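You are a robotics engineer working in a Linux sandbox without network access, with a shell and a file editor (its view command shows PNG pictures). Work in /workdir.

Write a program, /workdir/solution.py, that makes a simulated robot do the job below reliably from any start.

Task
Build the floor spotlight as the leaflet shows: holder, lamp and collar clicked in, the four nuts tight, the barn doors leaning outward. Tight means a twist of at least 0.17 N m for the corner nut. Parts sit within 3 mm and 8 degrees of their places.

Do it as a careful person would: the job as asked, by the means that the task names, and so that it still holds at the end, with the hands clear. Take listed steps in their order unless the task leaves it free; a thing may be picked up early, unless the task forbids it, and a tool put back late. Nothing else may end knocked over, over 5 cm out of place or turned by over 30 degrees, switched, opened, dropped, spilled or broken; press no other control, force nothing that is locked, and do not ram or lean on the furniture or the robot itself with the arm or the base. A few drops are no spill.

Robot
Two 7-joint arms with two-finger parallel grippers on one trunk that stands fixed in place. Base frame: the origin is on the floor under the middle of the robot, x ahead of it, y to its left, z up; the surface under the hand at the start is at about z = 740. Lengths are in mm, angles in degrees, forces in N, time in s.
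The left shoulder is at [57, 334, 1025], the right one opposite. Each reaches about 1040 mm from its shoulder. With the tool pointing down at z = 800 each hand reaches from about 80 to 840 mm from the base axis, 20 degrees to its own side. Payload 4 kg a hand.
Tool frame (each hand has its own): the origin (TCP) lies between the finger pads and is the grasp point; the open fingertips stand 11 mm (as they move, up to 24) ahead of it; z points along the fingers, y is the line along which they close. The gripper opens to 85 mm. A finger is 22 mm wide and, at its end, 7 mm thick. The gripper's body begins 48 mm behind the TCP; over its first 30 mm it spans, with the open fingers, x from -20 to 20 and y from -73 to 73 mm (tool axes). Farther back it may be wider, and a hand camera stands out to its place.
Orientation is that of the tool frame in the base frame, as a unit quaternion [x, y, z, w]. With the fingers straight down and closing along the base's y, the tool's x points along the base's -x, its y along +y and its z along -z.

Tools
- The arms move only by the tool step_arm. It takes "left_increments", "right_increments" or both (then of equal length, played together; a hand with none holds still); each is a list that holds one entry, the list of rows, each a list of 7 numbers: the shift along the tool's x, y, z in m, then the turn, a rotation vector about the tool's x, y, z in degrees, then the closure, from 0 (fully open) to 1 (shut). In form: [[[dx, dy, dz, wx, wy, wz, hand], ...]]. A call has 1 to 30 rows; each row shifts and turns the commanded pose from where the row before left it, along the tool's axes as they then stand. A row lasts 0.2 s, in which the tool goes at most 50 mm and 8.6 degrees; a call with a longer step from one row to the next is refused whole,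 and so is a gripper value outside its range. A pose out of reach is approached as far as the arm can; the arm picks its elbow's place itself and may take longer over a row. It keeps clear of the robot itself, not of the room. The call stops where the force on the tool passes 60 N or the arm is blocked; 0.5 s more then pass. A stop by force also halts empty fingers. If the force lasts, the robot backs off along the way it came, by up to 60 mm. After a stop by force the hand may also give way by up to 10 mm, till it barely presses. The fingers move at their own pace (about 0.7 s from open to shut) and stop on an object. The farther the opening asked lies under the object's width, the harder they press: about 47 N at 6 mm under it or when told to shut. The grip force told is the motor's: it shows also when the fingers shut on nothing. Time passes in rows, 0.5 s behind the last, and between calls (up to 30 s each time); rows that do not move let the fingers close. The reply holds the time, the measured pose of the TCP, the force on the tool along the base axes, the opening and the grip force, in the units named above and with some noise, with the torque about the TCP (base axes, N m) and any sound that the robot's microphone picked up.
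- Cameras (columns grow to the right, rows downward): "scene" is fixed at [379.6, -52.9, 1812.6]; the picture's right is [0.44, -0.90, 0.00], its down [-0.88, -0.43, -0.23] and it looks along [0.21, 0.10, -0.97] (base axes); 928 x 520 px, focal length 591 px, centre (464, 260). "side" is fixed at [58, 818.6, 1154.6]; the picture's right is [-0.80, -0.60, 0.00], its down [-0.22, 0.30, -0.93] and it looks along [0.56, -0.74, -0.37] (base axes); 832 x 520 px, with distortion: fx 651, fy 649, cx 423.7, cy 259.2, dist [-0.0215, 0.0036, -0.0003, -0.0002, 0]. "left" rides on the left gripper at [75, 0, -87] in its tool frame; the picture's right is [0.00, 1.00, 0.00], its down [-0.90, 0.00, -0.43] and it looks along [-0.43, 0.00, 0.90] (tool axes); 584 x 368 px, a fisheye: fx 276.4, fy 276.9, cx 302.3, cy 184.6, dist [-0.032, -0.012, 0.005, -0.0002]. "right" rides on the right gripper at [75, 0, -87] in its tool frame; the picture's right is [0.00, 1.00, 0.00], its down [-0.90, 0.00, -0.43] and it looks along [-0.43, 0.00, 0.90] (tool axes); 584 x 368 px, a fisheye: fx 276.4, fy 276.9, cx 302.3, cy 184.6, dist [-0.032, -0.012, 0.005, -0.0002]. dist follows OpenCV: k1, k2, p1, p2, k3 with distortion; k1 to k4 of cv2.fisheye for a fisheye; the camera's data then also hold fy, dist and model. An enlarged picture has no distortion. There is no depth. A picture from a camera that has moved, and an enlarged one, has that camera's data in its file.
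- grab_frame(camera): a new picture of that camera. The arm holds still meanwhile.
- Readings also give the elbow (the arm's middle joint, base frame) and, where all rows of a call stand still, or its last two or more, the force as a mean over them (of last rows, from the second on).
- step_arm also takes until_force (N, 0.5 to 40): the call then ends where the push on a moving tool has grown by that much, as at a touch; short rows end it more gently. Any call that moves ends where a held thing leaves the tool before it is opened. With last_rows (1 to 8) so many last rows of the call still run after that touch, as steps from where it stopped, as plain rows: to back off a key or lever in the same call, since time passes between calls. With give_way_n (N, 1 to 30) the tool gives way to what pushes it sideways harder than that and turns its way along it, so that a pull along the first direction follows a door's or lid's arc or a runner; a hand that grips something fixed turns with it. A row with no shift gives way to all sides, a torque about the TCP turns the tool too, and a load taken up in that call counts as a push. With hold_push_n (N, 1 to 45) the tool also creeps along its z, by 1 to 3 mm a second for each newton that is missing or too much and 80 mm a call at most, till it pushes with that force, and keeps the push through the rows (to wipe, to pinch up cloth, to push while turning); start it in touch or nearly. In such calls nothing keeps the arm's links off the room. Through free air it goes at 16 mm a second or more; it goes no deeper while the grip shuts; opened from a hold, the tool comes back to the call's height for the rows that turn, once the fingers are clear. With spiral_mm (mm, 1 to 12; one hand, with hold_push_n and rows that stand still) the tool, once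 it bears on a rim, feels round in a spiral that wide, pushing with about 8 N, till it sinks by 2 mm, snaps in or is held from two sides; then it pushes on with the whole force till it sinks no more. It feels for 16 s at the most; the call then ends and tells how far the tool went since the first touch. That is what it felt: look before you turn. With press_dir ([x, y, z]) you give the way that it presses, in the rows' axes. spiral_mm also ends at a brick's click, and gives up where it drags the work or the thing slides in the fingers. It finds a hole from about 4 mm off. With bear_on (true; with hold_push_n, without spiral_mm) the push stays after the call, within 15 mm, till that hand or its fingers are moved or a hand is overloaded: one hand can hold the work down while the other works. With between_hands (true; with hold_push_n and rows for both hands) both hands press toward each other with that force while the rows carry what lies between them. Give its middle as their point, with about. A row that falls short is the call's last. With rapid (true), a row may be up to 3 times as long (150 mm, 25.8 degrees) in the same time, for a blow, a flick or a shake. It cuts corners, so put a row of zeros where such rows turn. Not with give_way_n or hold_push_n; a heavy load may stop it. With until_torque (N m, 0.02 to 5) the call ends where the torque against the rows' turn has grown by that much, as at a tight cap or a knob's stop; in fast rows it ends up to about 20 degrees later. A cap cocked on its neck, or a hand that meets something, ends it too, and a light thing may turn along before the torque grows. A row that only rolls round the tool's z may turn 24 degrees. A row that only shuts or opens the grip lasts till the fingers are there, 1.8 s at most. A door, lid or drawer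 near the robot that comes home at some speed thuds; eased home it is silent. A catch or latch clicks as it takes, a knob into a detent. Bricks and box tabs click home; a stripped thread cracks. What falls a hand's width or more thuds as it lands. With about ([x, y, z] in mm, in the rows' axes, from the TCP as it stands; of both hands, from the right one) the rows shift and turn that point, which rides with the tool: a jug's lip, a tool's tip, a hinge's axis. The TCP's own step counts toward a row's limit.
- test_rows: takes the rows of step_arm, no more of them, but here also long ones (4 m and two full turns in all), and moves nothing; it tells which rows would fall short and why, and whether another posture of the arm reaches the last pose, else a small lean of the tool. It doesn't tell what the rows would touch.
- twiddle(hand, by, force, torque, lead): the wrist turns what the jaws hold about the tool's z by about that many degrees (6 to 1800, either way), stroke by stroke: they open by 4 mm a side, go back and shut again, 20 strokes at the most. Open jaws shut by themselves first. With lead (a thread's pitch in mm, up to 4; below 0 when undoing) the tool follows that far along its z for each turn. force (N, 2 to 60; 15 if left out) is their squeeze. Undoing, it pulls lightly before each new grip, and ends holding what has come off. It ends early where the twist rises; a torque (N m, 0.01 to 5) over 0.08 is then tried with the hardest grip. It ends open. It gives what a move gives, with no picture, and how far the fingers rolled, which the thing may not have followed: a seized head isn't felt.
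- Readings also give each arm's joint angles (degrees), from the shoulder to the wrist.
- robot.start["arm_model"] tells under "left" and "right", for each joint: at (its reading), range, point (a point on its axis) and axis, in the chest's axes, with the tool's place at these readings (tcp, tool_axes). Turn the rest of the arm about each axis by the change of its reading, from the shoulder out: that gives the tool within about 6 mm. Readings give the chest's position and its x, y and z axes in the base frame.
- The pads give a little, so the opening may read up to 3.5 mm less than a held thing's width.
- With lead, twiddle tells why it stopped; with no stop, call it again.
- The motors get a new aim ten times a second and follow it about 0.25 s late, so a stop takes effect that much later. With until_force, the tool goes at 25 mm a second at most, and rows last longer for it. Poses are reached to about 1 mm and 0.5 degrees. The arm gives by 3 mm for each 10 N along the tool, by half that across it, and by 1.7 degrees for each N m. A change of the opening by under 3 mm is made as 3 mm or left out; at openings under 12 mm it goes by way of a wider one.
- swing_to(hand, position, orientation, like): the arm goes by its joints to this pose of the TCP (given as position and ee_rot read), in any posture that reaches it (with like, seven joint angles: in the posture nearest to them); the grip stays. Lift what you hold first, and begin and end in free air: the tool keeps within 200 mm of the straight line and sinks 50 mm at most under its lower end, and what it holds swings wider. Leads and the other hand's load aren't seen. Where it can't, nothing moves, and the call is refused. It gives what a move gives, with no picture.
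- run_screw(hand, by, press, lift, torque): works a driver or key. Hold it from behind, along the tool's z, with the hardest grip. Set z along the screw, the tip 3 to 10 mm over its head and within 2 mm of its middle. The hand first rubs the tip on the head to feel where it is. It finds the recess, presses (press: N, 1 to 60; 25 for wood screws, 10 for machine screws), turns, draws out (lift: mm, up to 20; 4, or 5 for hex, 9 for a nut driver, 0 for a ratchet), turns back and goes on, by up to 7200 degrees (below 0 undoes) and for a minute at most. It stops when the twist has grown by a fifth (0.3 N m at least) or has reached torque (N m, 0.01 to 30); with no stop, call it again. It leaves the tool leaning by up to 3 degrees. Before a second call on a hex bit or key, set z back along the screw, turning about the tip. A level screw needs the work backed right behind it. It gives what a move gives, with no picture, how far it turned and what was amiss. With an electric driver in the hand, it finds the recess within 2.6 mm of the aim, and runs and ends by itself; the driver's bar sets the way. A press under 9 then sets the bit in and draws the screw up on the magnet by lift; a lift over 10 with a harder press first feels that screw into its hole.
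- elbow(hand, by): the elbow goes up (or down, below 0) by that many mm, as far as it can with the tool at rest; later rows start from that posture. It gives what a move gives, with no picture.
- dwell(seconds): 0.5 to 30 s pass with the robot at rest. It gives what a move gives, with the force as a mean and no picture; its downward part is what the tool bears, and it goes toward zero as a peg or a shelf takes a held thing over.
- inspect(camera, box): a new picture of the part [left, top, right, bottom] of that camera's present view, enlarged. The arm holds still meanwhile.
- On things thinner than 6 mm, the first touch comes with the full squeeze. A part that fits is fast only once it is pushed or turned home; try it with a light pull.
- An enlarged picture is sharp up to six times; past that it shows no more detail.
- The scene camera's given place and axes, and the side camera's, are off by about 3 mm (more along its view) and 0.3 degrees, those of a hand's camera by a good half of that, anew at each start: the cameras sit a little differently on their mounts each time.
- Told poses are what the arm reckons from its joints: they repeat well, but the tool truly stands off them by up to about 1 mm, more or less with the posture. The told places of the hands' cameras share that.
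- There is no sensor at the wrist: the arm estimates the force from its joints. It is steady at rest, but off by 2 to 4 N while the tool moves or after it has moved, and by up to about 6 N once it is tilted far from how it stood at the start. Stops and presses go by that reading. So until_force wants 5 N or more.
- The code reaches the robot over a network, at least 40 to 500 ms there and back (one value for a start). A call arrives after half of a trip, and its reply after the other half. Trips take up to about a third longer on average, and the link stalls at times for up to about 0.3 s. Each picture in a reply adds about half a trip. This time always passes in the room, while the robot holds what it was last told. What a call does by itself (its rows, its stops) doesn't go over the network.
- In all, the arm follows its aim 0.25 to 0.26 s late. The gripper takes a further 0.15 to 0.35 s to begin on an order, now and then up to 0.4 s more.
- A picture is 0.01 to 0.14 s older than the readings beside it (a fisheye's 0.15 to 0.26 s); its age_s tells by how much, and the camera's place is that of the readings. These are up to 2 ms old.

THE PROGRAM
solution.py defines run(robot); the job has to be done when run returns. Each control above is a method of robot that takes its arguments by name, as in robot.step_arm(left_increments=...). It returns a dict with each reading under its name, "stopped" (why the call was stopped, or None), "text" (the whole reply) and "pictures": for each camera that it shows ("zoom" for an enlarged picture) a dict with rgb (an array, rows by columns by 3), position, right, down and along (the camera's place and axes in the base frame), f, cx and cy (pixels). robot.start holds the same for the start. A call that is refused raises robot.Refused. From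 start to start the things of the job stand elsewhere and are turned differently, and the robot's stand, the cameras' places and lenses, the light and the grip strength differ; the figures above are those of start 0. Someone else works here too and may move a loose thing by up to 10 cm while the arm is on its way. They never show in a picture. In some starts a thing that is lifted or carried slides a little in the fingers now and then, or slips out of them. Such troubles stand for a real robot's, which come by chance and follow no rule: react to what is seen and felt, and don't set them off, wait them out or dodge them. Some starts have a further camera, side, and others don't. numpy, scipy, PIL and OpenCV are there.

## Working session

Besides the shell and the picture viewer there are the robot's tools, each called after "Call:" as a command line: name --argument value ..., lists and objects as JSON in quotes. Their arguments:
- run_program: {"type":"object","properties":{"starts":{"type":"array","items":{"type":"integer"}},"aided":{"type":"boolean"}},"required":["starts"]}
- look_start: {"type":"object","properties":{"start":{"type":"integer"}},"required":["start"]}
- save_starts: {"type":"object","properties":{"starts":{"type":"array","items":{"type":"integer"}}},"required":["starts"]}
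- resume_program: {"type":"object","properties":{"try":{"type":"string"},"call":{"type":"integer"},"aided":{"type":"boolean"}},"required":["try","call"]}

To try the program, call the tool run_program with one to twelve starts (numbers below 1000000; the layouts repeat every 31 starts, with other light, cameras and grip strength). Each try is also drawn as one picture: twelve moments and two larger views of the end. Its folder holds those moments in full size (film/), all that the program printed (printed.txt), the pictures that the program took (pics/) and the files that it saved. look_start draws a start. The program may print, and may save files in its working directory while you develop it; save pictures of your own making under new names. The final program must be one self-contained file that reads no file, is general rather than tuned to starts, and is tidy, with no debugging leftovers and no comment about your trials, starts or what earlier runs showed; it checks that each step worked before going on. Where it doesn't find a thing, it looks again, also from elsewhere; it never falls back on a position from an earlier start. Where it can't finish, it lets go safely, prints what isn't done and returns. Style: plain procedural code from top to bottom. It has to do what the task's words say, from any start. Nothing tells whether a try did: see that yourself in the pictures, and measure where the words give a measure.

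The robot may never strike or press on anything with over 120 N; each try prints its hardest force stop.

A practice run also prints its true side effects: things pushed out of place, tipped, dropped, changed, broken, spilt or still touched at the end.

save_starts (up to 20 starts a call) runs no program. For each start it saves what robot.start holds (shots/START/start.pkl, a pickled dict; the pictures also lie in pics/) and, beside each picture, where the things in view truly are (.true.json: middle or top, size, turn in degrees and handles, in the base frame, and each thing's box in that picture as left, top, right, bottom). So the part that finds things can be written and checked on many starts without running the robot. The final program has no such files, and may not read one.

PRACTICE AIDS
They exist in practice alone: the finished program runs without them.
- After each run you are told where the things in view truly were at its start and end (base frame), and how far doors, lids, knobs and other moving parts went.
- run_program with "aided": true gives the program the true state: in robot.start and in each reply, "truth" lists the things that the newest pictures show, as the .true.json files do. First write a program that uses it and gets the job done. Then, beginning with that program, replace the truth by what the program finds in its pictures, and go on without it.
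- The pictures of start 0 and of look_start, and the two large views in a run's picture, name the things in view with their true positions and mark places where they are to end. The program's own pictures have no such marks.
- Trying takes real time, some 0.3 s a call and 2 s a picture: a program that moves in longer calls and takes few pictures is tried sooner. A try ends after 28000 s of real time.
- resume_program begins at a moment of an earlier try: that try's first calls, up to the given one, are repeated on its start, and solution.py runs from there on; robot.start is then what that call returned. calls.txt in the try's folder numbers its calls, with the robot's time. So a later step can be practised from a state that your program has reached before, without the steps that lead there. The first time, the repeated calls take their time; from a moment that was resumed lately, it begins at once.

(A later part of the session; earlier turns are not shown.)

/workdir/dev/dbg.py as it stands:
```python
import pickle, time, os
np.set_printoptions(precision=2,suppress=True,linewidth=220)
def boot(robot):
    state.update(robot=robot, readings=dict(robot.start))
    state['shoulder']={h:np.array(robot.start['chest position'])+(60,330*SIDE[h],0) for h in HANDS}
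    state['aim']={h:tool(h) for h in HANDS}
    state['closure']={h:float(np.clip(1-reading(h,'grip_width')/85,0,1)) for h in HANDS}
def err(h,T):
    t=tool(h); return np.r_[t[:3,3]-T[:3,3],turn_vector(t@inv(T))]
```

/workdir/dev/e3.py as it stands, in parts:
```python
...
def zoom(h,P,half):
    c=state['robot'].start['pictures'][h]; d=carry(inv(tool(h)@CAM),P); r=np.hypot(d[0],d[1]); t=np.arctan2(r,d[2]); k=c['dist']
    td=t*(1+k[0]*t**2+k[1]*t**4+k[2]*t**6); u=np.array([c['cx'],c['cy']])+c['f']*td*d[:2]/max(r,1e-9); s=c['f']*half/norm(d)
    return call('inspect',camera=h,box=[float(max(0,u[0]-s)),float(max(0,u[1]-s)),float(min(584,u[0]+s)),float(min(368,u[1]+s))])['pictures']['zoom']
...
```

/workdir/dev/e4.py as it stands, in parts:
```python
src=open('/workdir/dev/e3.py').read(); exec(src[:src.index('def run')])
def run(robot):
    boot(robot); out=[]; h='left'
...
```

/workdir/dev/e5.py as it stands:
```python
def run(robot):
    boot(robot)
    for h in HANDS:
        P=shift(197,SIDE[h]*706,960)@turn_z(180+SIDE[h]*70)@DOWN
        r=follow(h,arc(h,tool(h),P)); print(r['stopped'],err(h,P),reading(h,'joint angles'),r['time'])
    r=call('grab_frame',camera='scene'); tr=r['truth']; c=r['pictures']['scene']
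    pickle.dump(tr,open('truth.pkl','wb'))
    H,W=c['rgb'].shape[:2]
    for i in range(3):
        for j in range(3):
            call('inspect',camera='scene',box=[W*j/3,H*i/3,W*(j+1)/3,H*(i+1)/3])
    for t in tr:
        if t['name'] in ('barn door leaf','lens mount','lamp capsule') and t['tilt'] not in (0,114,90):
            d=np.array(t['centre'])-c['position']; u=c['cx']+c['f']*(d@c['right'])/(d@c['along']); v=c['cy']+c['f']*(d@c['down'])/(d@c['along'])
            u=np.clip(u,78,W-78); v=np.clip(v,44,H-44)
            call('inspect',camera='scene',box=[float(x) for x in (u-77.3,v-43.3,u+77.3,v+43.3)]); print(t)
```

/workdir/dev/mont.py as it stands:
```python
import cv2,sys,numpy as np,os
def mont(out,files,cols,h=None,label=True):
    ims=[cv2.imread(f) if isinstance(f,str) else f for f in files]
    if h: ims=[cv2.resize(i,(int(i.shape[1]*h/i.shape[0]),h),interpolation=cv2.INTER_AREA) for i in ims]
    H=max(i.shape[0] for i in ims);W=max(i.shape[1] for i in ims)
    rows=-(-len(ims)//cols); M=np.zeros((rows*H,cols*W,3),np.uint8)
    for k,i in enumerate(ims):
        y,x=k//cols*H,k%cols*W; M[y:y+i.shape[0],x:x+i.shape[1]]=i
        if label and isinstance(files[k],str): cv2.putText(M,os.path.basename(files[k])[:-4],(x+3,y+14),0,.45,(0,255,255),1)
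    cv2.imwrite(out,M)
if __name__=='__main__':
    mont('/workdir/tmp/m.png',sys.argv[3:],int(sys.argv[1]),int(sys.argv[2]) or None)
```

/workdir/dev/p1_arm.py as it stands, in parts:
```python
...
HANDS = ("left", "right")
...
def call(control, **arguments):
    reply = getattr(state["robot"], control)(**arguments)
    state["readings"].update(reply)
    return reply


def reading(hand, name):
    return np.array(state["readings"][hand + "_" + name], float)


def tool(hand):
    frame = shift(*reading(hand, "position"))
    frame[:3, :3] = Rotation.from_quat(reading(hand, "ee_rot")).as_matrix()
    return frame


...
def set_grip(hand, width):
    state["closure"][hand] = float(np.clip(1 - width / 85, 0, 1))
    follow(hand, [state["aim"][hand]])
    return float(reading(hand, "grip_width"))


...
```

Call:
run_program --starts '[0,1,2,3,4,5,6,7,8,9,10,11]' --aided true

```text
start 0: the program ran to its end; ended at 22 s after 14 calls; force stops 0; side effects: none; picture: runs/010_start0/film.png
truly, at the start (base frame, mm): spotlight chassis middle [624.0, 108.0, 806.0], turned -72.0 degrees; reflector middle [621.0, 503.0, 755.0], turned 59.0 degrees; spill ring middle [886.0, 372.0, 750.0], turned 56.0 degrees; louvred panel middle [473.0, 249.0, 786.0], turned -77.0 degrees; plain panel middle [514.0, 259.0, 786.0], turned -77.0 degrees; louvred panel middle [555.0, 269.0, 786.0], turned -77.0 degrees; plain panel middle [596.0, 278.0, 786.0], turned -77.0 degrees; lens mount middle [743.0, -72.0, 755.0], turned -77.0 degrees; stepped lens middle [799.0, 79.0, 749.0], turned 167.0 degrees; amber filter middle [658.0, -283.0, 752.0], turned -155.0 degrees; barn door leaf middle [437.0, 162.0, 744.0], turned -72.0 degrees; barn door leaf middle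 [733.0, 290.0, 744.0], turned 31.0 degrees; barn door leaf middle [499.0, 63.0, 744.0], turned -175.0 degrees; barn door leaf middle [493.0, 487.0, 744.0], turned 9.0 degrees; lamp holder middle [421.0, 254.0, 752.0], turned -21.0 degrees; lamp capsule middle [747.0, 174.0, 747.0], turned 23.0 degrees
truly, at the end (base frame, mm): spotlight chassis middle [624.0, 108.0, 806.0], turned -72.0 degrees; reflector middle [621.0, 503.0, 755.0], turned 59.0 degrees; spill ring middle [886.0, 372.0, 750.0], turned 56.0 degrees; louvred panel middle [473.0, 249.0, 786.0], turned -77.0 degrees; plain panel middle [514.0, 259.0, 786.0], turned -77.0 degrees; louvred panel middle [555.0, 269.0, 786.0], turned -77.0 degrees; plain panel middle [596.0, 278.0, 786.0], turned -77.0 degrees; lens mount middle [743.0, -72.0, 755.0], turned -77.0 degrees; stepped lens middle [799.0, 79.0, 749.0], turned 167.0 degrees; amber filter middle [658.0, -283.0, 752.0], turned -155.0 degrees; barn door leaf middle [437.0, 162.0, 744.0], turned -72.0 degrees; barn door leaf middle [733.0, 290.0, 744.0], turned 31.0 degrees; barn door leaf middle [499.0, 63.0, 744.0], turned -175.0 degrees; barn door leaf middle [493.0, 487.0, 744.0], turned 9.0 degrees; lamp holder middle [421.0, 254.0, 752.0], turned -21.0 degrees; lamp capsule middle [747.0, 174.0, 747.0], turned 23.0 degrees
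None [ 0.9   0.6   0.1   0.04 -0.25 -0.11] [-82.   18.6 -15.6 101.7   5.5  60.3  -5.3] 8.0
None [-0.5   0.1  -0.2  -0.07 -0.09 -0.21] [-51.   18.1  25.1 103.1  -8.8  60.6   9.2] 16.3

start 1: the program ran to its end; ended at 16 s after 15 calls; force stops 0; side effects: none; picture: runs/010_start1/film.png
truly, at the start (base frame, mm): spotlight chassis middle [539.0, -51.0, 806.0], turned -112.0 degrees; reflector middle [709.0, 243.0, 755.0], turned 104.0 degrees; spill ring middle [868.0, 90.0, 750.0], turned 41.0 degrees; louvred panel middle [527.0, 113.0, 786.0], turned -103.0 degrees; plain panel middle [568.0, 103.0, 786.0], turned -103.0 degrees; louvred panel middle [609.0, 93.0, 786.0], turned -103.0 degrees; plain panel middle [650.0, 84.0, 786.0], turned -103.0 degrees; lens mount middle [637.0, -296.0, 755.0], turned -104.0 degrees; stepped lens middle [673.0, -421.0, 749.0], turned -148.0 degrees; amber filter middle [512.0, -380.0, 752.0], turned 143.0 degrees; barn door leaf middle [551.0, 340.0, 744.0], turned -140.0 degrees; barn door leaf middle [753.0, 380.0, 744.0], turned 49.0 degrees; barn door leaf middle [842.0, 239.0, 744.0], turned 171.0 degrees; barn door leaf middle [727.0, 44.0, 742.0], turned 27.0 degrees; lamp holder middle [677.0, -64.0, 752.0], turned 13.0 degrees; lamp capsule middle [532.0, 182.0, 747.0], turned -75.0 degrees
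truly, at the end (base frame, mm): spotlight chassis middle [539.0, -51.0, 806.0], turned -112.0 degrees; reflector middle [709.0, 243.0, 755.0], turned 104.0 degrees; spill ring middle [868.0, 90.0, 750.0], turned 41.0 degrees; louvred panel middle [527.0, 113.0, 786.0], turned -103.0 degrees; plain panel middle [568.0, 103.0, 786.0], turned -103.0 degrees; louvred panel middle [609.0, 93.0, 786.0], turned -103.0 degrees; plain panel middle [650.0, 84.0, 786.0], turned -103.0 degrees; lens mount middle [637.0, -296.0, 755.0], turned -104.0 degrees; stepped lens middle [673.0, -421.0, 749.0], turned -148.0 degrees; amber filter middle [512.0, -380.0, 752.0], turned 143.0 degrees; barn door leaf middle [551.0, 340.0, 744.0], turned -140.0 degrees; barn door leaf middle [753.0, 380.0, 744.0], turned 49.0 degrees; barn door leaf middle [842.0, 239.0, 744.0], turned 171.0 degrees; barn door leaf middle [727.0, 44.0, 742.0], turned 27.0 degrees; lamp holder middle [677.0, -64.0, 752.0], turned 13.0 degrees; lamp capsule middle [532.0, 182.0, 747.0], turned -75.0 degrees
None [-1.5  -0.8  -0.1  -0.19 -0.13  0.37] [-36.6  21.   45.7 103.5 -17.   62.7  18.1] 7.5
None [ 0.2  -0.1   0.5  -0.03  0.16 -0.21] [-62.4  17.5  10.  102.4  -3.4  60.4   3.4] 15.1
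{'name': 'barn door leaf', 'centre': [727.0, 44.0, 742.0], 'size': [68.0, 20.0, 56.0], 'yaw': 27.0, 'tilt': 73, 'foot_top_z': [724.0, 759.0]}

start 2: the program ran to its end; ended at 20 s after 16 calls; force stops 0; side effects: none; picture: runs/010_start2/film.png
truly, at the start (base frame, mm): spotlight chassis middle [626.0, 67.0, 806.0], turned 0.0 degrees; reflector middle [739.0, 401.0, 755.0], turned 107.0 degrees; spill ring middle [817.0, 491.0, 750.0], turned -177.0 degrees; louvred panel middle [499.0, 295.0, 786.0], turned -97.0 degrees; plain panel middle [541.0, 290.0, 786.0], turned -97.0 degrees; louvred panel middle [582.0, 284.0, 786.0], turned -97.0 degrees; plain panel middle [624.0, 279.0, 786.0], turned -97.0 degrees; lens mount middle [608.0, -119.0, 755.0], turned -115.0 degrees; stepped lens middle [428.0, 17.0, 749.0], turned -172.0 degrees; amber filter middle [419.0, -217.0, 752.0], turned 166.0 degrees; barn door leaf middle [649.0, 443.0, 747.0], turned 43.0 degrees; barn door leaf middle [536.0, 480.0, 742.0], turned -72.0 degrees; barn door leaf middle [754.0, 246.0, 744.0], turned 57.0 degrees; barn door leaf middle [581.0, 558.0, 744.0], turned 166.0 degrees; lamp holder middle [648.0, 370.0, 752.0], turned 0.0 degrees; lamp capsule middle [683.0, 583.0, 747.0], turned 84.0 degrees
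truly, at the end (base frame, mm): spotlight chassis middle [626.0, 67.0, 806.0], turned 0.0 degrees; reflector middle [739.0, 401.0, 755.0], turned 107.0 degrees; spill ring middle [817.0, 491.0, 750.0], turned -177.0 degrees; louvred panel middle [499.0, 295.0, 786.0], turned -97.0 degrees; plain panel middle [541.0, 290.0, 786.0], turned -97.0 degrees; louvred panel middle [582.0, 284.0, 786.0], turned -97.0 degrees; plain panel middle [624.0, 279.0, 786.0], turned -97.0 degrees; lens mount middle [608.0, -119.0, 755.0], turned -115.0 degrees; stepped lens middle [428.0, 17.0, 749.0], turned -172.0 degrees; amber filter middle [419.0, -217.0, 752.0], turned 166.0 degrees; barn door leaf middle [649.0, 443.0, 747.0], turned 43.0 degrees; barn door leaf middle [536.0, 480.0, 742.0], turned -72.0 degrees; barn door leaf middle [754.0, 246.0, 744.0], turned 57.0 degrees; barn door leaf middle [581.0, 558.0, 744.0], turned 166.0 degrees; lamp holder middle [648.0, 370.0, 752.0], turned 0.0 degrees; lamp capsule middle [683.0, 583.0, 747.0], turned 84.0 degrees
None [-0.4   0.2   0.1   0.   -0.    0.05] [-71.8  17.7  -2.  102.1   0.7  60.2  -0.5] 7.8
None [ 0.3  -0.5  -1.4   0.19 -0.13 -0.21] [-49.2  18.7  27.8 102.9 -10.1  60.9  10.6] 15.7
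{'name': 'barn door leaf', 'centre': [649.0, 443.0, 747.0], 'size': [68.0, 20.0, 56.0], 'yaw': 43.0, 'tilt': 109, 'foot_top_z': [724.0, 770.0]}
{'name': 'barn door leaf', 'centre': [536.0, 480.0, 742.0], 'size': [68.0, 20.0, 56.0], 'yaw': -72.0, 'tilt': 73, 'foot_top_z': [724.0, 759.0]}

start 3: the program ran to its end; ended at 14 s after 14 calls; force stops 0; side effects: none; picture: runs/010_start3/film.png
truly, at the start (base frame, mm): spotlight chassis middle [520.0, 362.0, 806.0], turned -50.0 degrees; reflector middle [571.0, 571.0, 755.0], turned 69.0 degrees; spill ring middle [460.0, 754.0, 750.0], turned 172.0 degrees; louvred panel middle [371.0, 544.0, 786.0], turned -59.0 degrees; plain panel middle [407.0, 565.0, 786.0], turned -59.0 degrees; louvred panel middle [443.0, 587.0, 786.0], turned -59.0 degrees; plain panel middle [480.0, 608.0, 786.0], turned -59.0 degrees; lens mount middle [765.0, 341.0, 755.0], turned 36.0 degrees; stepped lens middle [684.0, 67.0, 749.0], turned 102.0 degrees; amber filter middle [708.0, 195.0, 752.0], turned -13.0 degrees; barn door leaf middle [431.0, 479.0, 744.0], turned 26.0 degrees; barn door leaf middle [287.0, 570.0, 744.0], turned -42.0 degrees; barn door leaf middle [559.0, 796.0, 744.0], turned -30.0 degrees; barn door leaf middle [328.0, 796.0, 744.0], turned -18.0 degrees; lamp holder middle [577.0, 892.0, 752.0], turned 127.0 degrees; lamp capsule middle [394.0, 660.0, 752.0], turned -66.0 degrees
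truly, at the end (base frame, mm): spotlight chassis middle [520.0, 362.0, 806.0], turned -50.0 degrees; reflector middle [571.0, 571.0, 755.0], turned 69.0 degrees; spill ring middle [460.0, 754.0, 750.0], turned 172.0 degrees; louvred panel middle [371.0, 544.0, 786.0], turned -59.0 degrees; plain panel middle [407.0, 565.0, 786.0], turned -59.0 degrees; louvred panel middle [443.0, 587.0, 786.0], turned -59.0 degrees; plain panel middle [480.0, 608.0, 786.0], turned -59.0 degrees; lens mount middle [765.0, 341.0, 755.0], turned 36.0 degrees; stepped lens middle [684.0, 67.0, 749.0], turned 102.0 degrees; amber filter middle [708.0, 195.0, 752.0], turned -13.0 degrees; barn door leaf middle [431.0, 479.0, 744.0], turned 26.0 degrees; barn door leaf middle [287.0, 570.0, 744.0], turned -42.0 degrees; barn door leaf middle [559.0, 796.0, 744.0], turned -30.0 degrees; barn door leaf middle [328.0, 796.0, 744.0], turned -18.0 degrees; lamp holder middle [577.0, 892.0, 752.0], turned 127.0 degrees; lamp capsule middle [394.0, 660.0, 752.0], turned -66.0 degrees
None [-0.2   1.    0.2  -0.06 -0.32 -0.11] [-62.   17.6  11.  102.5  -4.1  60.3   4.6] 3.7
None [ 0.4  -0.6  -0.8   0.09 -0.07 -0.05] [-21.5  31.4  73.4 103.7 -32.2  69.9  34.5] 11.5
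{'name': 'lamp capsule', 'centre': [394.0, 660.0, 752.0], 'size': [15.0, 15.0, 43.0], 'yaw': -66.0, 'tilt': 107, 'foot_top_z': [737.0, 767.0]}

start 4: the program ran to its end; ended at 17 s after 13 calls; force stops 0; side effects: none; picture: runs/010_start4/film.png
truly, at the start (base frame, mm): spotlight chassis middle [537.0, 259.0, 806.0], turned -59.0 degrees; reflector middle [500.0, 590.0, 755.0], turned -54.0 degrees; spill ring middle [457.0, 680.0, 750.0], turned 133.0 degrees; louvred panel middle [402.0, 390.0, 786.0], turned -75.0 degrees; plain panel middle [443.0, 400.0, 786.0], turned -75.0 degrees; louvred panel middle [483.0, 411.0, 786.0], turned -75.0 degrees; plain panel middle [524.0, 422.0, 786.0], turned -75.0 degrees; lens mount middle [565.0, 43.0, 747.0], turned -153.0 degrees; stepped lens middle [593.0, -159.0, 749.0], turned 165.0 degrees; amber filter middle [602.0, -70.0, 752.0], turned -166.0 degrees; barn door leaf middle [359.0, 332.0, 744.0], turned -131.0 degrees; barn door leaf middle [330.0, 613.0, 744.0], turned -145.0 degrees; barn door leaf middle [664.0, 561.0, 744.0], turned -3.0 degrees; barn door leaf middle [559.0, 485.0, 744.0], turned 176.0 degrees; lamp holder middle [350.0, 422.0, 752.0], turned -58.0 degrees; lamp capsule middle [675.0, 298.0, 747.0], turned -114.0 degrees
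truly, at the end (base frame, mm): spotlight chassis middle [537.0, 259.0, 806.0], turned -59.0 degrees; reflector middle [500.0, 590.0, 755.0], turned -54.0 degrees; spill ring middle [457.0, 680.0, 750.0], turned 133.0 degrees; louvred panel middle [402.0, 390.0, 786.0], turned -75.0 degrees; plain panel middle [443.0, 400.0, 786.0], turned -75.0 degrees; louvred panel middle [483.0, 411.0, 786.0], turned -75.0 degrees; plain panel middle [524.0, 422.0, 786.0], turned -75.0 degrees; lens mount middle [565.0, 43.0, 747.0], turned -153.0 degrees; stepped lens middle [593.0, -159.0, 749.0], turned 165.0 degrees; amber filter middle [602.0, -70.0, 752.0], turned -166.0 degrees; barn door leaf middle [359.0, 332.0, 744.0], turned -131.0 degrees; barn door leaf middle [330.0, 613.0, 744.0], turned -145.0 degrees; barn door leaf middle [664.0, 561.0, 744.0], turned -3.0 degrees; barn door leaf middle [559.0, 485.0, 744.0], turned 176.0 degrees; lamp holder middle [350.0, 422.0, 752.0], turned -58.0 degrees; lamp capsule middle [675.0, 298.0, 747.0], turned -114.0 degrees
None [-0.3  -0.3  -0.2  -0.19 -0.13 -0.2 ] [-94.4  21.1 -32.5 101.2  12.4  61.6 -12.1] 3.6
None [-1.9   1.   -1.    0.32  0.06 -0.3 ] [-23.3  28.9  69.1 103.9 -29.1  68.   31.2] 11.8

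start 5: the program ran to its end; ended at 21 s after 18 calls; force stops 0; side effects: none; picture: runs/010_start5/film.png
truly, at the start (base frame, mm): spotlight chassis middle [709.0, 21.0, 806.0], turned -82.0 degrees; reflector middle [777.0, 330.0, 755.0], turned -168.0 degrees; spill ring middle [1016.0, 340.0, 750.0], turned -137.0 degrees; louvred panel middle [584.0, 202.0, 786.0], turned -90.0 degrees; plain panel middle [626.0, 202.0, 786.0], turned -90.0 degrees; louvred panel middle [668.0, 201.0, 786.0], turned -90.0 degrees; plain panel middle [710.0, 201.0, 786.0], turned -90.0 degrees; lens mount middle [785.0, -265.0, 751.0], turned 106.0 degrees; stepped lens middle [677.0, -148.0, 749.0], turned 177.0 degrees; amber filter middle [585.0, -120.0, 752.0], turned 180.0 degrees; barn door leaf middle [599.0, 363.0, 752.0], turned 103.0 degrees; barn door leaf middle [532.0, 235.0, 747.0], turned 97.0 degrees; barn door leaf middle [755.0, 474.0, 744.0], turned 1.0 degrees; barn door leaf middle [708.0, 369.0, 743.0], turned -72.0 degrees; lamp holder middle [884.0, 141.0, 752.0], turned 9.0 degrees; lamp capsule middle [633.0, 438.0, 747.0], turned 155.0 degrees
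truly, at the end (base frame, mm): spotlight chassis middle [709.0, 21.0, 806.0], turned -82.0 degrees; reflector middle [777.0, 330.0, 755.0], turned -168.0 degrees; spill ring middle [1016.0, 340.0, 750.0], turned -137.0 degrees; louvred panel middle [584.0, 202.0, 786.0], turned -90.0 degrees; plain panel middle [626.0, 202.0, 786.0], turned -90.0 degrees; louvred panel middle [668.0, 201.0, 786.0], turned -90.0 degrees; plain panel middle [710.0, 201.0, 786.0], turned -90.0 degrees; lens mount middle [785.0, -265.0, 751.0], turned 106.0 degrees; stepped lens middle [677.0, -148.0, 749.0], turned 177.0 degrees; amber filter middle [585.0, -120.0, 752.0], turned 180.0 degrees; barn door leaf middle [599.0, 363.0, 752.0], turned 103.0 degrees; barn door leaf middle [532.0, 235.0, 747.0], turned 97.0 degrees; barn door leaf middle [755.0, 474.0, 744.0], turned 1.0 degrees; barn door leaf middle [708.0, 369.0, 743.0], turned -72.0 degrees; lamp holder middle [884.0, 141.0, 752.0], turned 9.0 degrees; lamp capsule middle [633.0, 438.0, 747.0], turned 155.0 degrees
None [-0.8  -0.8  -0.5  -0.09 -0.07  0.3 ] [-75.3  17.9  -6.5 102.1   2.1  60.2  -2.2] 7.8
None [-0.3   0.3  -0.4   0.12 -0.23 -0.05] [-49.7  18.4  27.2 103.   -9.8  60.9  10.5] 15.8
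{'name': 'lens mount', 'centre': [785.0, -265.0, 751.0], 'size': [112.0, 112.0, 14.0], 'yaw': 106.0, 'tilt': 4, 'foot_top_z': [740.0, 763.0]}
{'name': 'barn door leaf', 'centre': [599.0, 363.0, 752.0], 'size': [68.0, 20.0, 56.0], 'yaw': 103.0, 'tilt': 67, 'foot_top_z': [718.0, 786.0]}
{'name': 'barn door leaf', 'centre': [532.0, 235.0, 747.0], 'size': [68.0, 20.0, 56.0], 'yaw': 97.0, 'tilt': 106, 'foot_top_z': [729.0, 765.0]}
{'name': 'barn door leaf', 'centre': [708.0, 369.0, 743.0], 'size': [68.0, 20.0, 56.0], 'yaw': -72.0, 'tilt': 73, 'foot_top_z': [723.0, 762.0]}

start 6: the program ran to its end; ended at 17 s after 15 calls; force stops 0; side effects: none; picture: runs/010_start6/film.png
truly, at the start (base frame, mm): spotlight chassis middle [617.0, 120.0, 806.0], turned -98.0 degrees; reflector middle [841.0, 377.0, 755.0], turned -66.0 degrees; spill ring middle [661.0, 520.0, 750.0], turned 119.0 degrees; louvred panel middle [519.0, 291.0, 786.0], turned -91.0 degrees; plain panel middle [561.0, 291.0, 786.0], turned -91.0 degrees; louvred panel middle [603.0, 290.0, 786.0], turned -91.0 degrees; plain panel middle [645.0, 289.0, 786.0], turned -91.0 degrees; lens mount middle [714.0, -102.0, 755.0], turned -3.0 degrees; stepped lens middle [775.0, 123.0, 749.0], turned -133.0 degrees; amber filter middle [526.0, -89.0, 752.0], turned -96.0 degrees; barn door leaf middle [777.0, 477.0, 744.0], turned -30.0 degrees; barn door leaf middle [554.0, 467.0, 749.0], turned -100.0 degrees; barn door leaf middle [447.0, 207.0, 744.0], turned -56.0 degrees; barn door leaf middle [705.0, 293.0, 744.0], turned 91.0 degrees; lamp holder middle [779.0, 200.0, 752.0], turned -48.0 degrees; lamp capsule middle [715.0, 418.0, 748.0], turned -5.0 degrees
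truly, at the end (base frame, mm): spotlight chassis middle [617.0, 120.0, 806.0], turned -98.0 degrees; reflector middle [841.0, 377.0, 755.0], turned -66.0 degrees; spill ring middle [661.0, 520.0, 750.0], turned 119.0 degrees; louvred panel middle [519.0, 291.0, 786.0], turned -91.0 degrees; plain panel middle [561.0, 291.0, 786.0], turned -91.0 degrees; louvred panel middle [603.0, 290.0, 786.0], turned -91.0 degrees; plain panel middle [645.0, 289.0, 786.0], turned -91.0 degrees; lens mount middle [714.0, -102.0, 755.0], turned -3.0 degrees; stepped lens middle [775.0, 123.0, 749.0], turned -133.0 degrees; amber filter middle [526.0, -89.0, 752.0], turned -96.0 degrees; barn door leaf middle [777.0, 477.0, 744.0], turned -30.0 degrees; barn door leaf middle [554.0, 467.0, 749.0], turned -100.0 degrees; barn door leaf middle [447.0, 207.0, 744.0], turned -56.0 degrees; barn door leaf middle [705.0, 293.0, 744.0], turned 91.0 degrees; lamp holder middle [779.0, 200.0, 752.0], turned -48.0 degrees; lamp capsule middle [715.0, 418.0, 748.0], turned -5.0 degrees
None [-0.1   0.6   0.3  -0.22 -0.29  0.05] [-76.4  18.1  -7.8 101.8   2.4  60.4  -2.3] 7.6
None [ 0.1  -0.4  -0.4   0.28 -0.2  -0.05] [-51.4  18.4  24.9 102.6  -9.   61.1   9.5] 15.2
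{'name': 'barn door leaf', 'centre': [554.0, 467.0, 749.0], 'size': [68.0, 20.0, 56.0], 'yaw': -100.0, 'tilt': 68, 'foot_top_z': [719.0, 780.0]}

start 7: the program ran to its end; ended at 20 s after 15 calls; force stops 0; side effects: none; picture: runs/010_start7/film.png
truly, at the start (base frame, mm): spotlight chassis middle [594.0, -31.0, 806.0], turned -173.0 degrees; reflector middle [533.0, 431.0, 755.0], turned -76.0 degrees; spill ring middle [430.0, 174.0, 750.0], turned -152.0 degrees; louvred panel middle [492.0, 146.0, 786.0], turned -78.0 degrees; plain panel middle [533.0, 155.0, 786.0], turned -78.0 degrees; louvred panel middle [575.0, 164.0, 786.0], turned -78.0 degrees; plain panel middle [616.0, 172.0, 786.0], turned -78.0 degrees; lens mount middle [775.0, -180.0, 755.0], turned -78.0 degrees; stepped lens middle [655.0, -193.0, 749.0], turned -20.0 degrees; amber filter middle [543.0, -370.0, 752.0], turned 37.0 degrees; barn door leaf middle [602.0, 300.0, 747.0], turned -77.0 degrees; barn door leaf middle [726.0, 383.0, 744.0], turned -45.0 degrees; barn door leaf middle [612.0, 400.0, 744.0], turned -134.0 degrees; barn door leaf middle [410.0, 366.0, 744.0], turned -69.0 degrees; lamp holder middle [788.0, 103.0, 752.0], turned -125.0 degrees; lamp capsule middle [822.0, -44.0, 747.0], turned 5.0 degrees
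truly, at the end (base frame, mm): spotlight chassis middle [594.0, -31.0, 806.0], turned -173.0 degrees; reflector middle [533.0, 431.0, 755.0], turned -76.0 degrees; spill ring middle [430.0, 174.0, 750.0], turned -152.0 degrees; louvred panel middle [492.0, 146.0, 786.0], turned -78.0 degrees; plain panel middle [533.0, 155.0, 786.0], turned -78.0 degrees; louvred panel middle [575.0, 164.0, 786.0], turned -78.0 degrees; plain panel middle [616.0, 172.0, 786.0], turned -78.0 degrees; lens mount middle [775.0, -180.0, 755.0], turned -78.0 degrees; stepped lens middle [655.0, -193.0, 749.0], turned -20.0 degrees; amber filter middle [543.0, -370.0, 752.0], turned 37.0 degrees; barn door leaf middle [602.0, 300.0, 747.0], turned -77.0 degrees; barn door leaf middle [726.0, 383.0, 744.0], turned -45.0 degrees; barn door leaf middle [612.0, 400.0, 744.0], turned -134.0 degrees; barn door leaf middle [410.0, 366.0, 744.0], turned -69.0 degrees; lamp holder middle [788.0, 103.0, 752.0], turned -125.0 degrees; lamp capsule middle [822.0, -44.0, 747.0], turned 5.0 degrees
None [ 0.2   0.2   0.1  -0.19 -0.13  0.21] [-37.9  20.8  43.7 103.1 -16.2  62.7  17.1] 7.8
None [-1.3   0.2  -0.5   0.35 -0.1  -0.3 ] [-44.2  19.4  34.9 103.  -12.6  61.8  13.4] 15.8
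{'name': 'barn door leaf', 'centre': [602.0, 300.0, 747.0], 'size': [68.0, 20.0, 56.0], 'yaw': -77.0, 'tilt': 102, 'foot_top_z': [731.0, 763.0]}

start 8: the program ran to its end; ended at 18 s after 14 calls; force stops 0; side effects: none; picture: runs/010_start8/film.png
truly, at the start (base frame, mm): spotlight chassis middle [702.0, 119.0, 806.0], turned -161.0 degrees; reflector middle [688.0, 491.0, 755.0], turned -43.0 degrees; spill ring middle [867.0, 322.0, 750.0], turned 66.0 degrees; louvred panel middle [508.0, 253.0, 786.0], turned -86.0 degrees; plain panel middle [549.0, 256.0, 786.0], turned -86.0 degrees; louvred panel middle [591.0, 259.0, 786.0], turned -86.0 degrees; plain panel middle [633.0, 262.0, 786.0], turned -86.0 degrees; lens mount middle [715.0, -129.0, 755.0], turned -170.0 degrees; stepped lens middle [493.0, 65.0, 749.0], turned -14.0 degrees; amber filter middle [548.0, -37.0, 752.0], turned -59.0 degrees; barn door leaf middle [543.0, 439.0, 744.0], turned 13.0 degrees; barn door leaf middle [478.0, 154.0, 744.0], turned -78.0 degrees; barn door leaf middle [584.0, 514.0, 744.0], turned -162.0 degrees; barn door leaf middle [697.0, 376.0, 744.0], turned 123.0 degrees; lamp holder middle [565.0, 138.0, 752.0], turned 130.0 degrees; lamp capsule middle [581.0, 391.0, 753.0], turned 5.0 degrees
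truly, at the end (base frame, mm): spotlight chassis middle [702.0, 119.0, 806.0], turned -161.0 degrees; reflector middle [688.0, 491.0, 755.0], turned -43.0 degrees; spill ring middle [867.0, 322.0, 750.0], turned 66.0 degrees; louvred panel middle [508.0, 253.0, 786.0], turned -86.0 degrees; plain panel middle [549.0, 256.0, 786.0], turned -86.0 degrees; louvred panel middle [591.0, 259.0, 786.0], turned -86.0 degrees; plain panel middle [633.0, 262.0, 786.0], turned -86.0 degrees; lens mount middle [715.0, -129.0, 755.0], turned -170.0 degrees; stepped lens middle [493.0, 65.0, 749.0], turned -14.0 degrees; amber filter middle [548.0, -37.0, 752.0], turned -59.0 degrees; barn door leaf middle [543.0, 439.0, 744.0], turned 13.0 degrees; barn door leaf middle [478.0, 154.0, 744.0], turned -78.0 degrees; barn door leaf middle [584.0, 514.0, 744.0], turned -162.0 degrees; barn door leaf middle [697.0, 376.0, 744.0], turned 123.0 degrees; lamp holder middle [565.0, 138.0, 752.0], turned 130.0 degrees; lamp capsule middle [581.0, 391.0, 753.0], turned 5.0 degrees
None [ 0.6   0.6  -0.1  -0.09 -0.07 -0.11] [-80.8  18.6 -14.  101.6   5.   60.5  -4.8] 7.6
None [ 1.1   0.    0.9   0.09 -0.07 -0.05] [-41.3  19.7  38.4 103.1 -13.8  61.9  14.5] 16.0

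start 9: the program ran to its end; ended at 17 s after 16 calls; force stops 0; side effects: none; picture: runs/010_start9/film.png
truly, at the start (base frame, mm): spotlight chassis middle [572.0, 193.0, 806.0], turned 105.0 degrees; reflector middle [618.0, 589.0, 755.0], turned 7.0 degrees; spill ring middle [527.0, 584.0, 750.0], turned -51.0 degrees; louvred panel middle [427.0, 342.0, 786.0], turned -84.0 degrees; plain panel middle [469.0, 346.0, 786.0], turned -84.0 degrees; louvred panel middle [511.0, 350.0, 786.0], turned -84.0 degrees; plain panel middle [552.0, 354.0, 786.0], turned -84.0 degrees; lens mount middle [689.0, -35.0, 753.0], turned 147.0 degrees; stepped lens middle [386.0, 201.0, 749.0], turned 16.0 degrees; amber filter middle [458.0, -10.0, 752.0], turned 34.0 degrees; barn door leaf middle [399.0, 493.0, 755.0], turned -175.0 degrees; barn door leaf middle [431.0, 593.0, 744.0], turned 84.0 degrees; barn door leaf middle [329.0, 380.0, 744.0], turned 2.0 degrees; barn door leaf middle [470.0, 483.0, 759.0], turned -87.0 degrees; lamp holder middle [583.0, 445.0, 752.0], turned -60.0 degrees; lamp capsule middle [447.0, 244.0, 747.0], turned -149.0 degrees
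truly, at the end (base frame, mm): spotlight chassis middle [572.0, 193.0, 806.0], turned 105.0 degrees; reflector middle [618.0, 589.0, 755.0], turned 7.0 degrees; spill ring middle [527.0, 584.0, 750.0], turned -51.0 degrees; louvred panel middle [427.0, 342.0, 786.0], turned -84.0 degrees; plain panel middle [469.0, 346.0, 786.0], turned -84.0 degrees; louvred panel middle [511.0, 350.0, 786.0], turned -84.0 degrees; plain panel middle [552.0, 354.0, 786.0], turned -84.0 degrees; lens mount middle [689.0, -35.0, 753.0], turned 147.0 degrees; stepped lens middle [386.0, 201.0, 749.0], turned 16.0 degrees; amber filter middle [458.0, -10.0, 752.0], turned 34.0 degrees; barn door leaf middle [399.0, 493.0, 755.0], turned -175.0 degrees; barn door leaf middle [431.0, 593.0, 744.0], turned 84.0 degrees; barn door leaf middle [329.0, 380.0, 744.0], turned 2.0 degrees; barn door leaf middle [470.0, 483.0, 759.0], turned -87.0 degrees; lamp holder middle [583.0, 445.0, 752.0], turned -60.0 degrees; lamp capsule middle [447.0, 244.0, 747.0], turned -149.0 degrees
None [ 0.2   0.1  -0.9  -0.19 -0.13 -0.2 ] [-51.3  18.4  24.9 102.8  -9.   60.9   9.8] 3.5
None [-0.5   0.4  -0.9   0.06 -0.32 -0.05] [-23.1  28.9  69.4 104.1 -29.6  67.9  31.9] 11.4
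{'name': 'lens mount', 'centre': [689.0, -35.0, 753.0], 'size': [112.0, 112.0, 14.0], 'yaw': 147.0, 'tilt': 6, 'foot_top_z': [740.0, 767.0]}
{'name': 'barn door leaf', 'centre': [399.0, 493.0, 755.0], 'size': [68.0, 20.0, 56.0], 'yaw': -175.0, 'tilt': 44, 'foot_top_z': [728.0, 783.0]}
{'name': 'barn door leaf', 'centre': [470.0, 483.0, 759.0], 'size': [68.0, 20.0, 56.0], 'yaw': -87.0, 'tilt': 67, 'foot_top_z': [739.0, 779.0]}

start 10: the program ran to its end; ended at 23 s after 16 calls; force stops 0; side effects: none; picture: runs/010_start10/film.png
truly, at the start (base frame, mm): spotlight chassis middle [611.0, 157.0, 806.0], turned -177.0 degrees; reflector middle [834.0, 411.0, 755.0], turned 22.0 degrees; spill ring middle [422.0, 350.0, 750.0], turned -116.0 degrees; louvred panel middle [489.0, 316.0, 786.0], turned -87.0 degrees; plain panel middle [531.0, 318.0, 786.0], turned -87.0 degrees; louvred panel middle [573.0, 320.0, 786.0], turned -87.0 degrees; plain panel middle [615.0, 323.0, 786.0], turned -87.0 degrees; lens mount middle [745.0, -64.0, 754.0], turned 29.0 degrees; stepped lens middle [794.0, -266.0, 749.0], turned -123.0 degrees; amber filter middle [555.0, -223.0, 752.0], turned 141.0 degrees; barn door leaf middle [666.0, 336.0, 746.0], turned 85.0 degrees; barn door leaf middle [757.0, 583.0, 744.0], turned 1.0 degrees; barn door leaf middle [432.0, 217.0, 744.0], turned -54.0 degrees; barn door leaf middle [549.0, 608.0, 744.0], turned 2.0 degrees; lamp holder middle [738.0, 512.0, 752.0], turned -56.0 degrees; lamp capsule middle [794.0, 267.0, 747.0], turned -172.0 degrees
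truly, at the end (base frame, mm): spotlight chassis middle [611.0, 157.0, 806.0], turned -177.0 degrees; reflector middle [834.0, 411.0, 755.0], turned 22.0 degrees; spill ring middle [422.0, 350.0, 750.0], turned -116.0 degrees; louvred panel middle [489.0, 316.0, 786.0], turned -87.0 degrees; plain panel middle [531.0, 318.0, 786.0], turned -87.0 degrees; louvred panel middle [573.0, 320.0, 786.0], turned -87.0 degrees; plain panel middle [615.0, 323.0, 786.0], turned -87.0 degrees; lens mount middle [745.0, -64.0, 754.0], turned 29.0 degrees; stepped lens middle [794.0, -266.0, 749.0], turned -123.0 degrees; amber filter middle [555.0, -223.0, 752.0], turned 141.0 degrees; barn door leaf middle [666.0, 336.0, 746.0], turned 85.0 degrees; barn door leaf middle [757.0, 583.0, 744.0], turned 1.0 degrees; barn door leaf middle [432.0, 217.0, 744.0], turned -54.0 degrees; barn door leaf middle [549.0, 608.0, 744.0], turned 2.0 degrees; lamp holder middle [738.0, 512.0, 752.0], turned -56.0 degrees; lamp capsule middle [794.0, 267.0, 747.0], turned -172.0 degrees
None [-0.8   0.2  -0.2  -0.16  0.03  0.3 ] [-56.4  17.9  18.2 102.6  -6.3  60.6   6.6] 8.0
None [-0.1   0.8  -1.    0.19 -0.13 -0.21] [-37.5  20.8  44.3 103.5 -16.5  62.4  17.5] 16.2
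{'name': 'lens mount', 'centre': [745.0, -64.0, 754.0], 'size': [112.0, 112.0, 14.0], 'yaw': 29.0, 'tilt': 5, 'foot_top_z': [740.0, 768.0]}
{'name': 'barn door leaf', 'centre': [666.0, 336.0, 746.0], 'size': [68.0, 20.0, 56.0], 'yaw': 85.0, 'tilt': 116, 'foot_top_z': [724.0, 767.0]}

start 11: the program ran to its end; ended at 13 s after 14 calls; force stops 0; side effects: none; picture: runs/010_start11/film.png
truly, at the start (base frame, mm): spotlight chassis middle [568.0, -62.0, 806.0], turned 170.0 degrees; reflector middle [634.0, 190.0, 755.0], turned -148.0 degrees; spill ring middle [449.0, 284.0, 750.0], turned 164.0 degrees; louvred panel middle [464.0, 82.0, 786.0], turned -90.0 degrees; plain panel middle [506.0, 82.0, 786.0], turned -90.0 degrees; louvred panel middle [548.0, 82.0, 786.0], turned -90.0 degrees; plain panel middle [590.0, 82.0, 786.0], turned -90.0 degrees; lens mount middle [640.0, -251.0, 754.0], turned 105.0 degrees; stepped lens middle [727.0, -387.0, 749.0], turned -80.0 degrees; amber filter middle [434.0, -300.0, 752.0], turned 175.0 degrees; barn door leaf middle [397.0, -60.0, 744.0], turned -67.0 degrees; barn door leaf middle [701.0, 389.0, 744.0], turned -99.0 degrees; barn door leaf middle [763.0, 293.0, 744.0], turned -120.0 degrees; barn door leaf middle [627.0, 295.0, 744.0], turned -83.0 degrees; lamp holder middle [450.0, -235.0, 752.0], turned 114.0 degrees; lamp capsule middle [721.0, 59.0, 747.0], turned 172.0 degrees
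truly, at the end (base frame, mm): spotlight chassis middle [568.0, -62.0, 806.0], turned 170.0 degrees; reflector middle [634.0, 190.0, 755.0], turned -148.0 degrees; spill ring middle [449.0, 284.0, 750.0], turned 164.0 degrees; louvred panel middle [464.0, 82.0, 786.0], turned -90.0 degrees; plain panel middle [506.0, 82.0, 786.0], turned -90.0 degrees; louvred panel middle [548.0, 82.0, 786.0], turned -90.0 degrees; plain panel middle [590.0, 82.0, 786.0], turned -90.0 degrees; lens mount middle [640.0, -251.0, 754.0], turned 105.0 degrees; stepped lens middle [727.0, -387.0, 749.0], turned -80.0 degrees; amber filter middle [434.0, -300.0, 752.0], turned 175.0 degrees; barn door leaf middle [397.0, -60.0, 744.0], turned -67.0 degrees; barn door leaf middle [701.0, 389.0, 744.0], turned -99.0 degrees; barn door leaf middle [763.0, 293.0, 744.0], turned -120.0 degrees; barn door leaf middle [627.0, 295.0, 744.0], turned -83.0 degrees; lamp holder middle [450.0, -235.0, 752.0], turned 114.0 degrees; lamp capsule middle [721.0, 59.0, 747.0], turned 172.0 degrees
None [-2.2  -1.6  -0.3  -0.03 -0.16  0.37] [-48.9  18.2  28.3 103.4 -10.   60.8  10.5] 7.8
None [-0.3   0.6   0.3  -0.   -0.    0.36] [-83.   18.6 -16.9 101.8   6.1  60.4  -5.7] 11.3
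{'name': 'lens mount', 'centre': [640.0, -251.0, 754.0], 'size': [112.0, 112.0, 14.0], 'yaw': 105.0, 'tilt': 6, 'foot_top_z': [740.0, 769.0]}
```

```bash
cd /workdir; ls runs/010_start3/pics | tr '\n' ' '; python3 dev/mont.py 3 370 $(for i in 0 1 2 3 4 5 6 7 8 9 10 11; do ls runs/010_start$i/pics/*_scene.png | tail -1; done)
```

```text
000_left.json 000_left.png 000_right.json 000_right.png 000_scene.json 000_scene.png 000_side.json 000_side.png 005_scene.json 005_scene.png 006_zoom.json 006_zoom.png 007_zoom.json 007_zoom.png 008_zoom.json 008_zoom.png 009_zoom.json 009_zoom.png 010_zoom.json 010_zoom.png 011_zoom.json 011_zoom.png 012_zoom.json 012_zoom.png 013_zoom.json 013_zoom.png 014_zoom.json 014_zoom.png 015_zoom.json 015_zoom.png 
```

View /workdir/tmp/m.png

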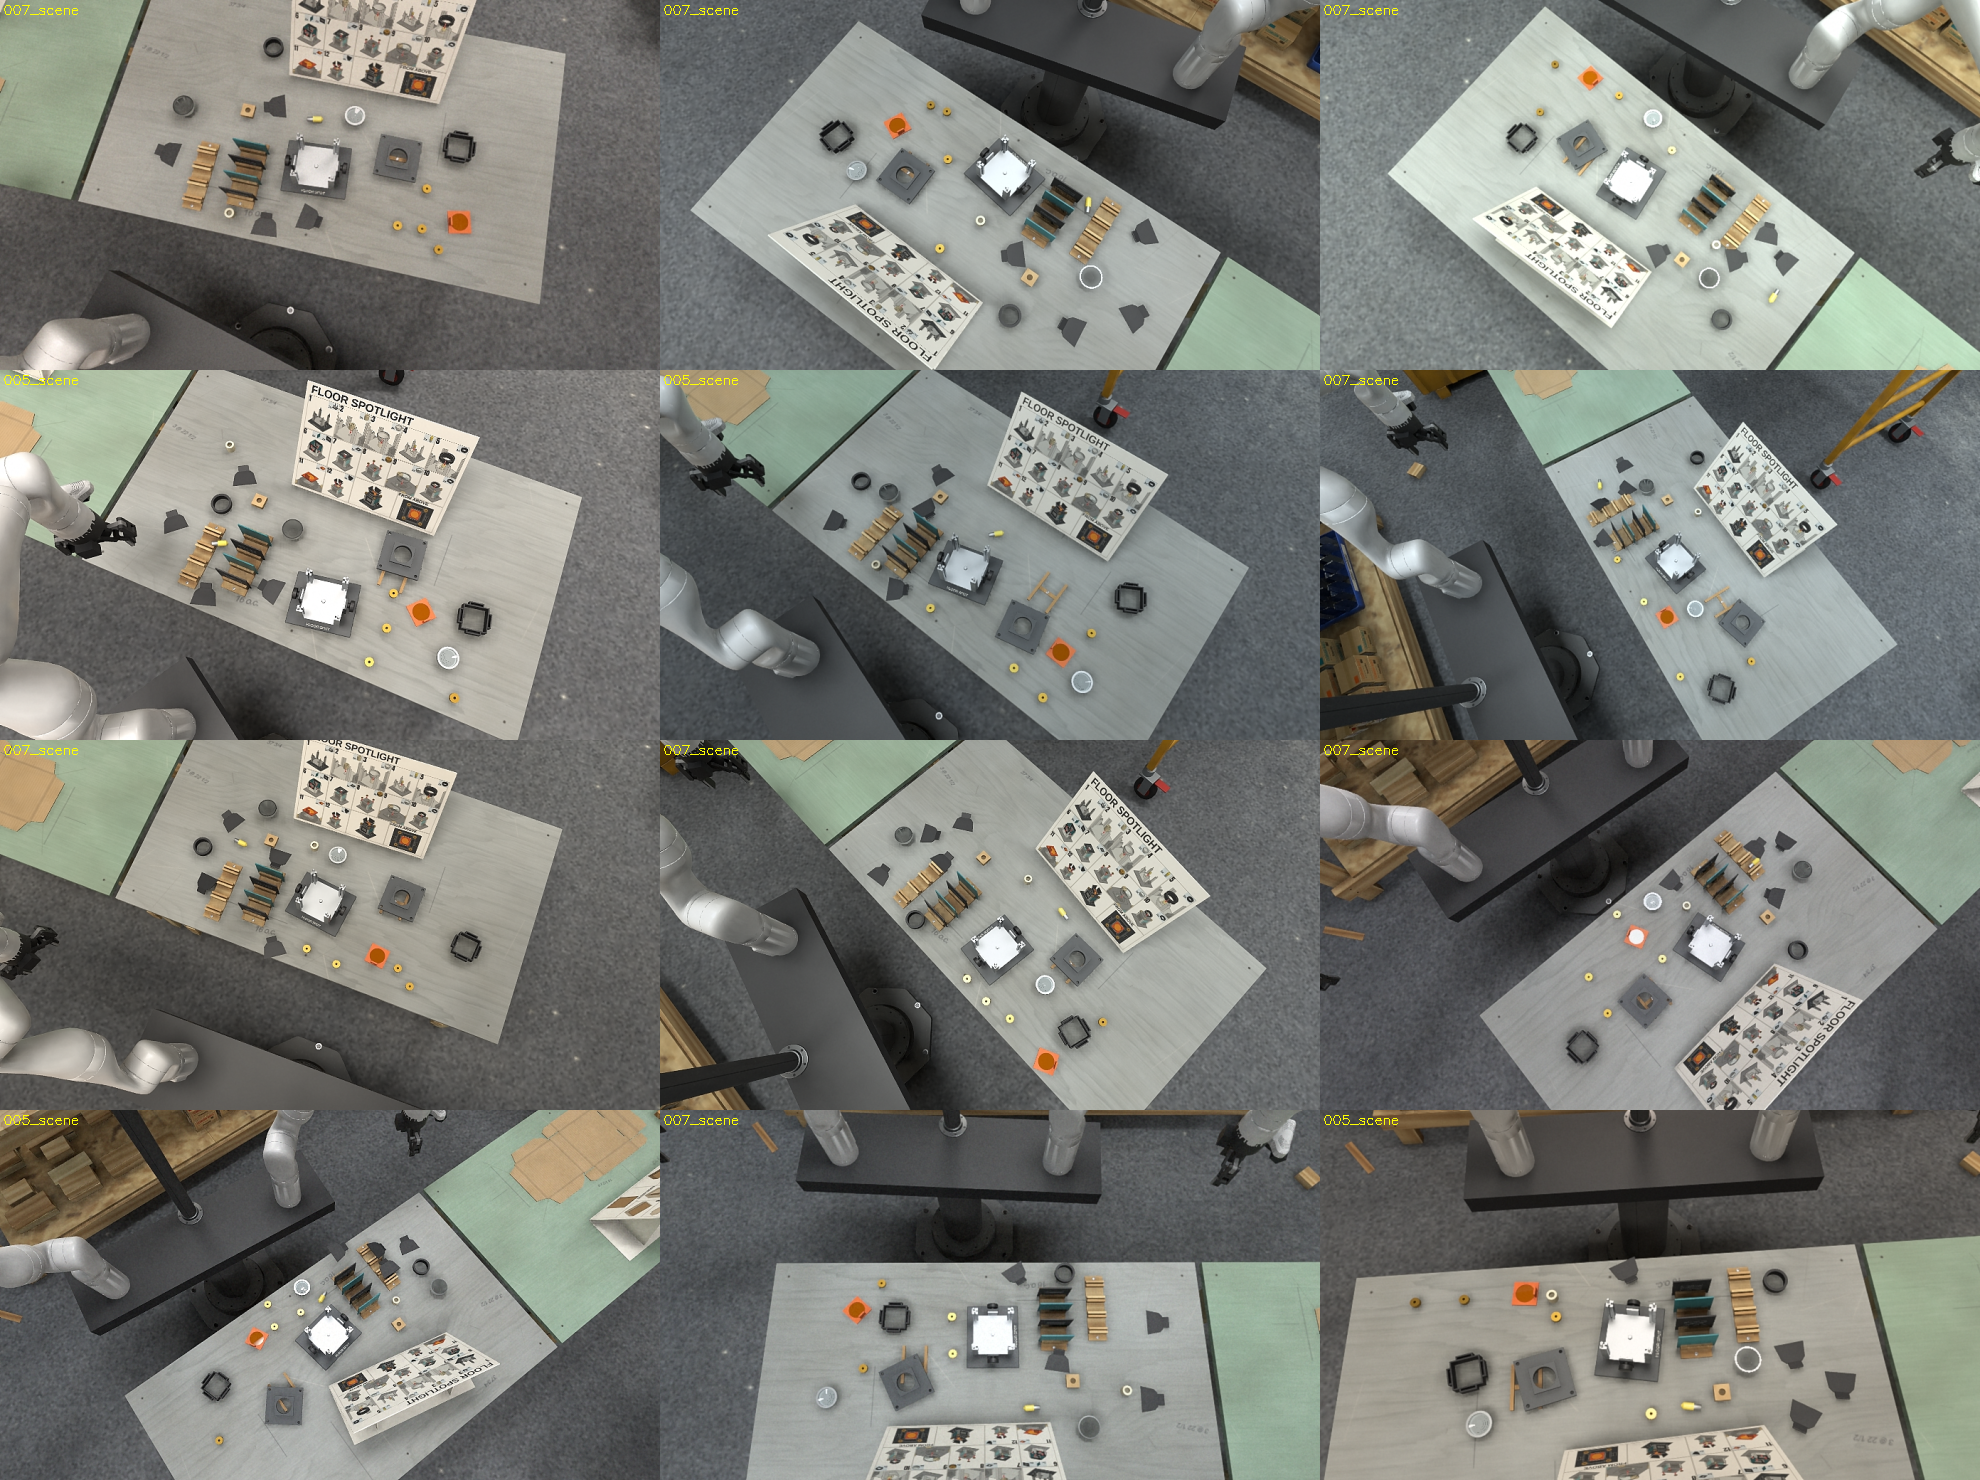

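```bash
cd /workdir && python3 - <<'E'
s=open('dev/e5.py').read()
s=s.replace("""    for h in HANDS:
        P=""","""    out=[]
    for h in HANDS:
        for w in (85,45):
            set_grip(h,w); call('dwell',seconds=.5)
            out.append(dict(hand=h,pic=zoom(h,tool(h)[:3,3],60 if w>50 else 42),pose=tool(h),w=reading(h,'grip_width')))
    pickle.dump(out,open('fingers.pkl','wb'))
    for h in HANDS:
        P=""").replace("; print(t)","").replace("print(r['stopped'],err(h,P),reading(h,'joint angles'),r['time'])","r=call('elbow',hand=h,by=200); print(err(h,P)[:3],reading(h,'joint angles')[2])")
s="src=open('/workdir/dev/e3.py').read(); exec(src[:src.index('def run')])\n"+s
open('dev/e6.py','w').write(s)
E
cat dev/p1_arm.py dev/dbg.py dev/e6.py > solution.py
```

```text
(no output)
```

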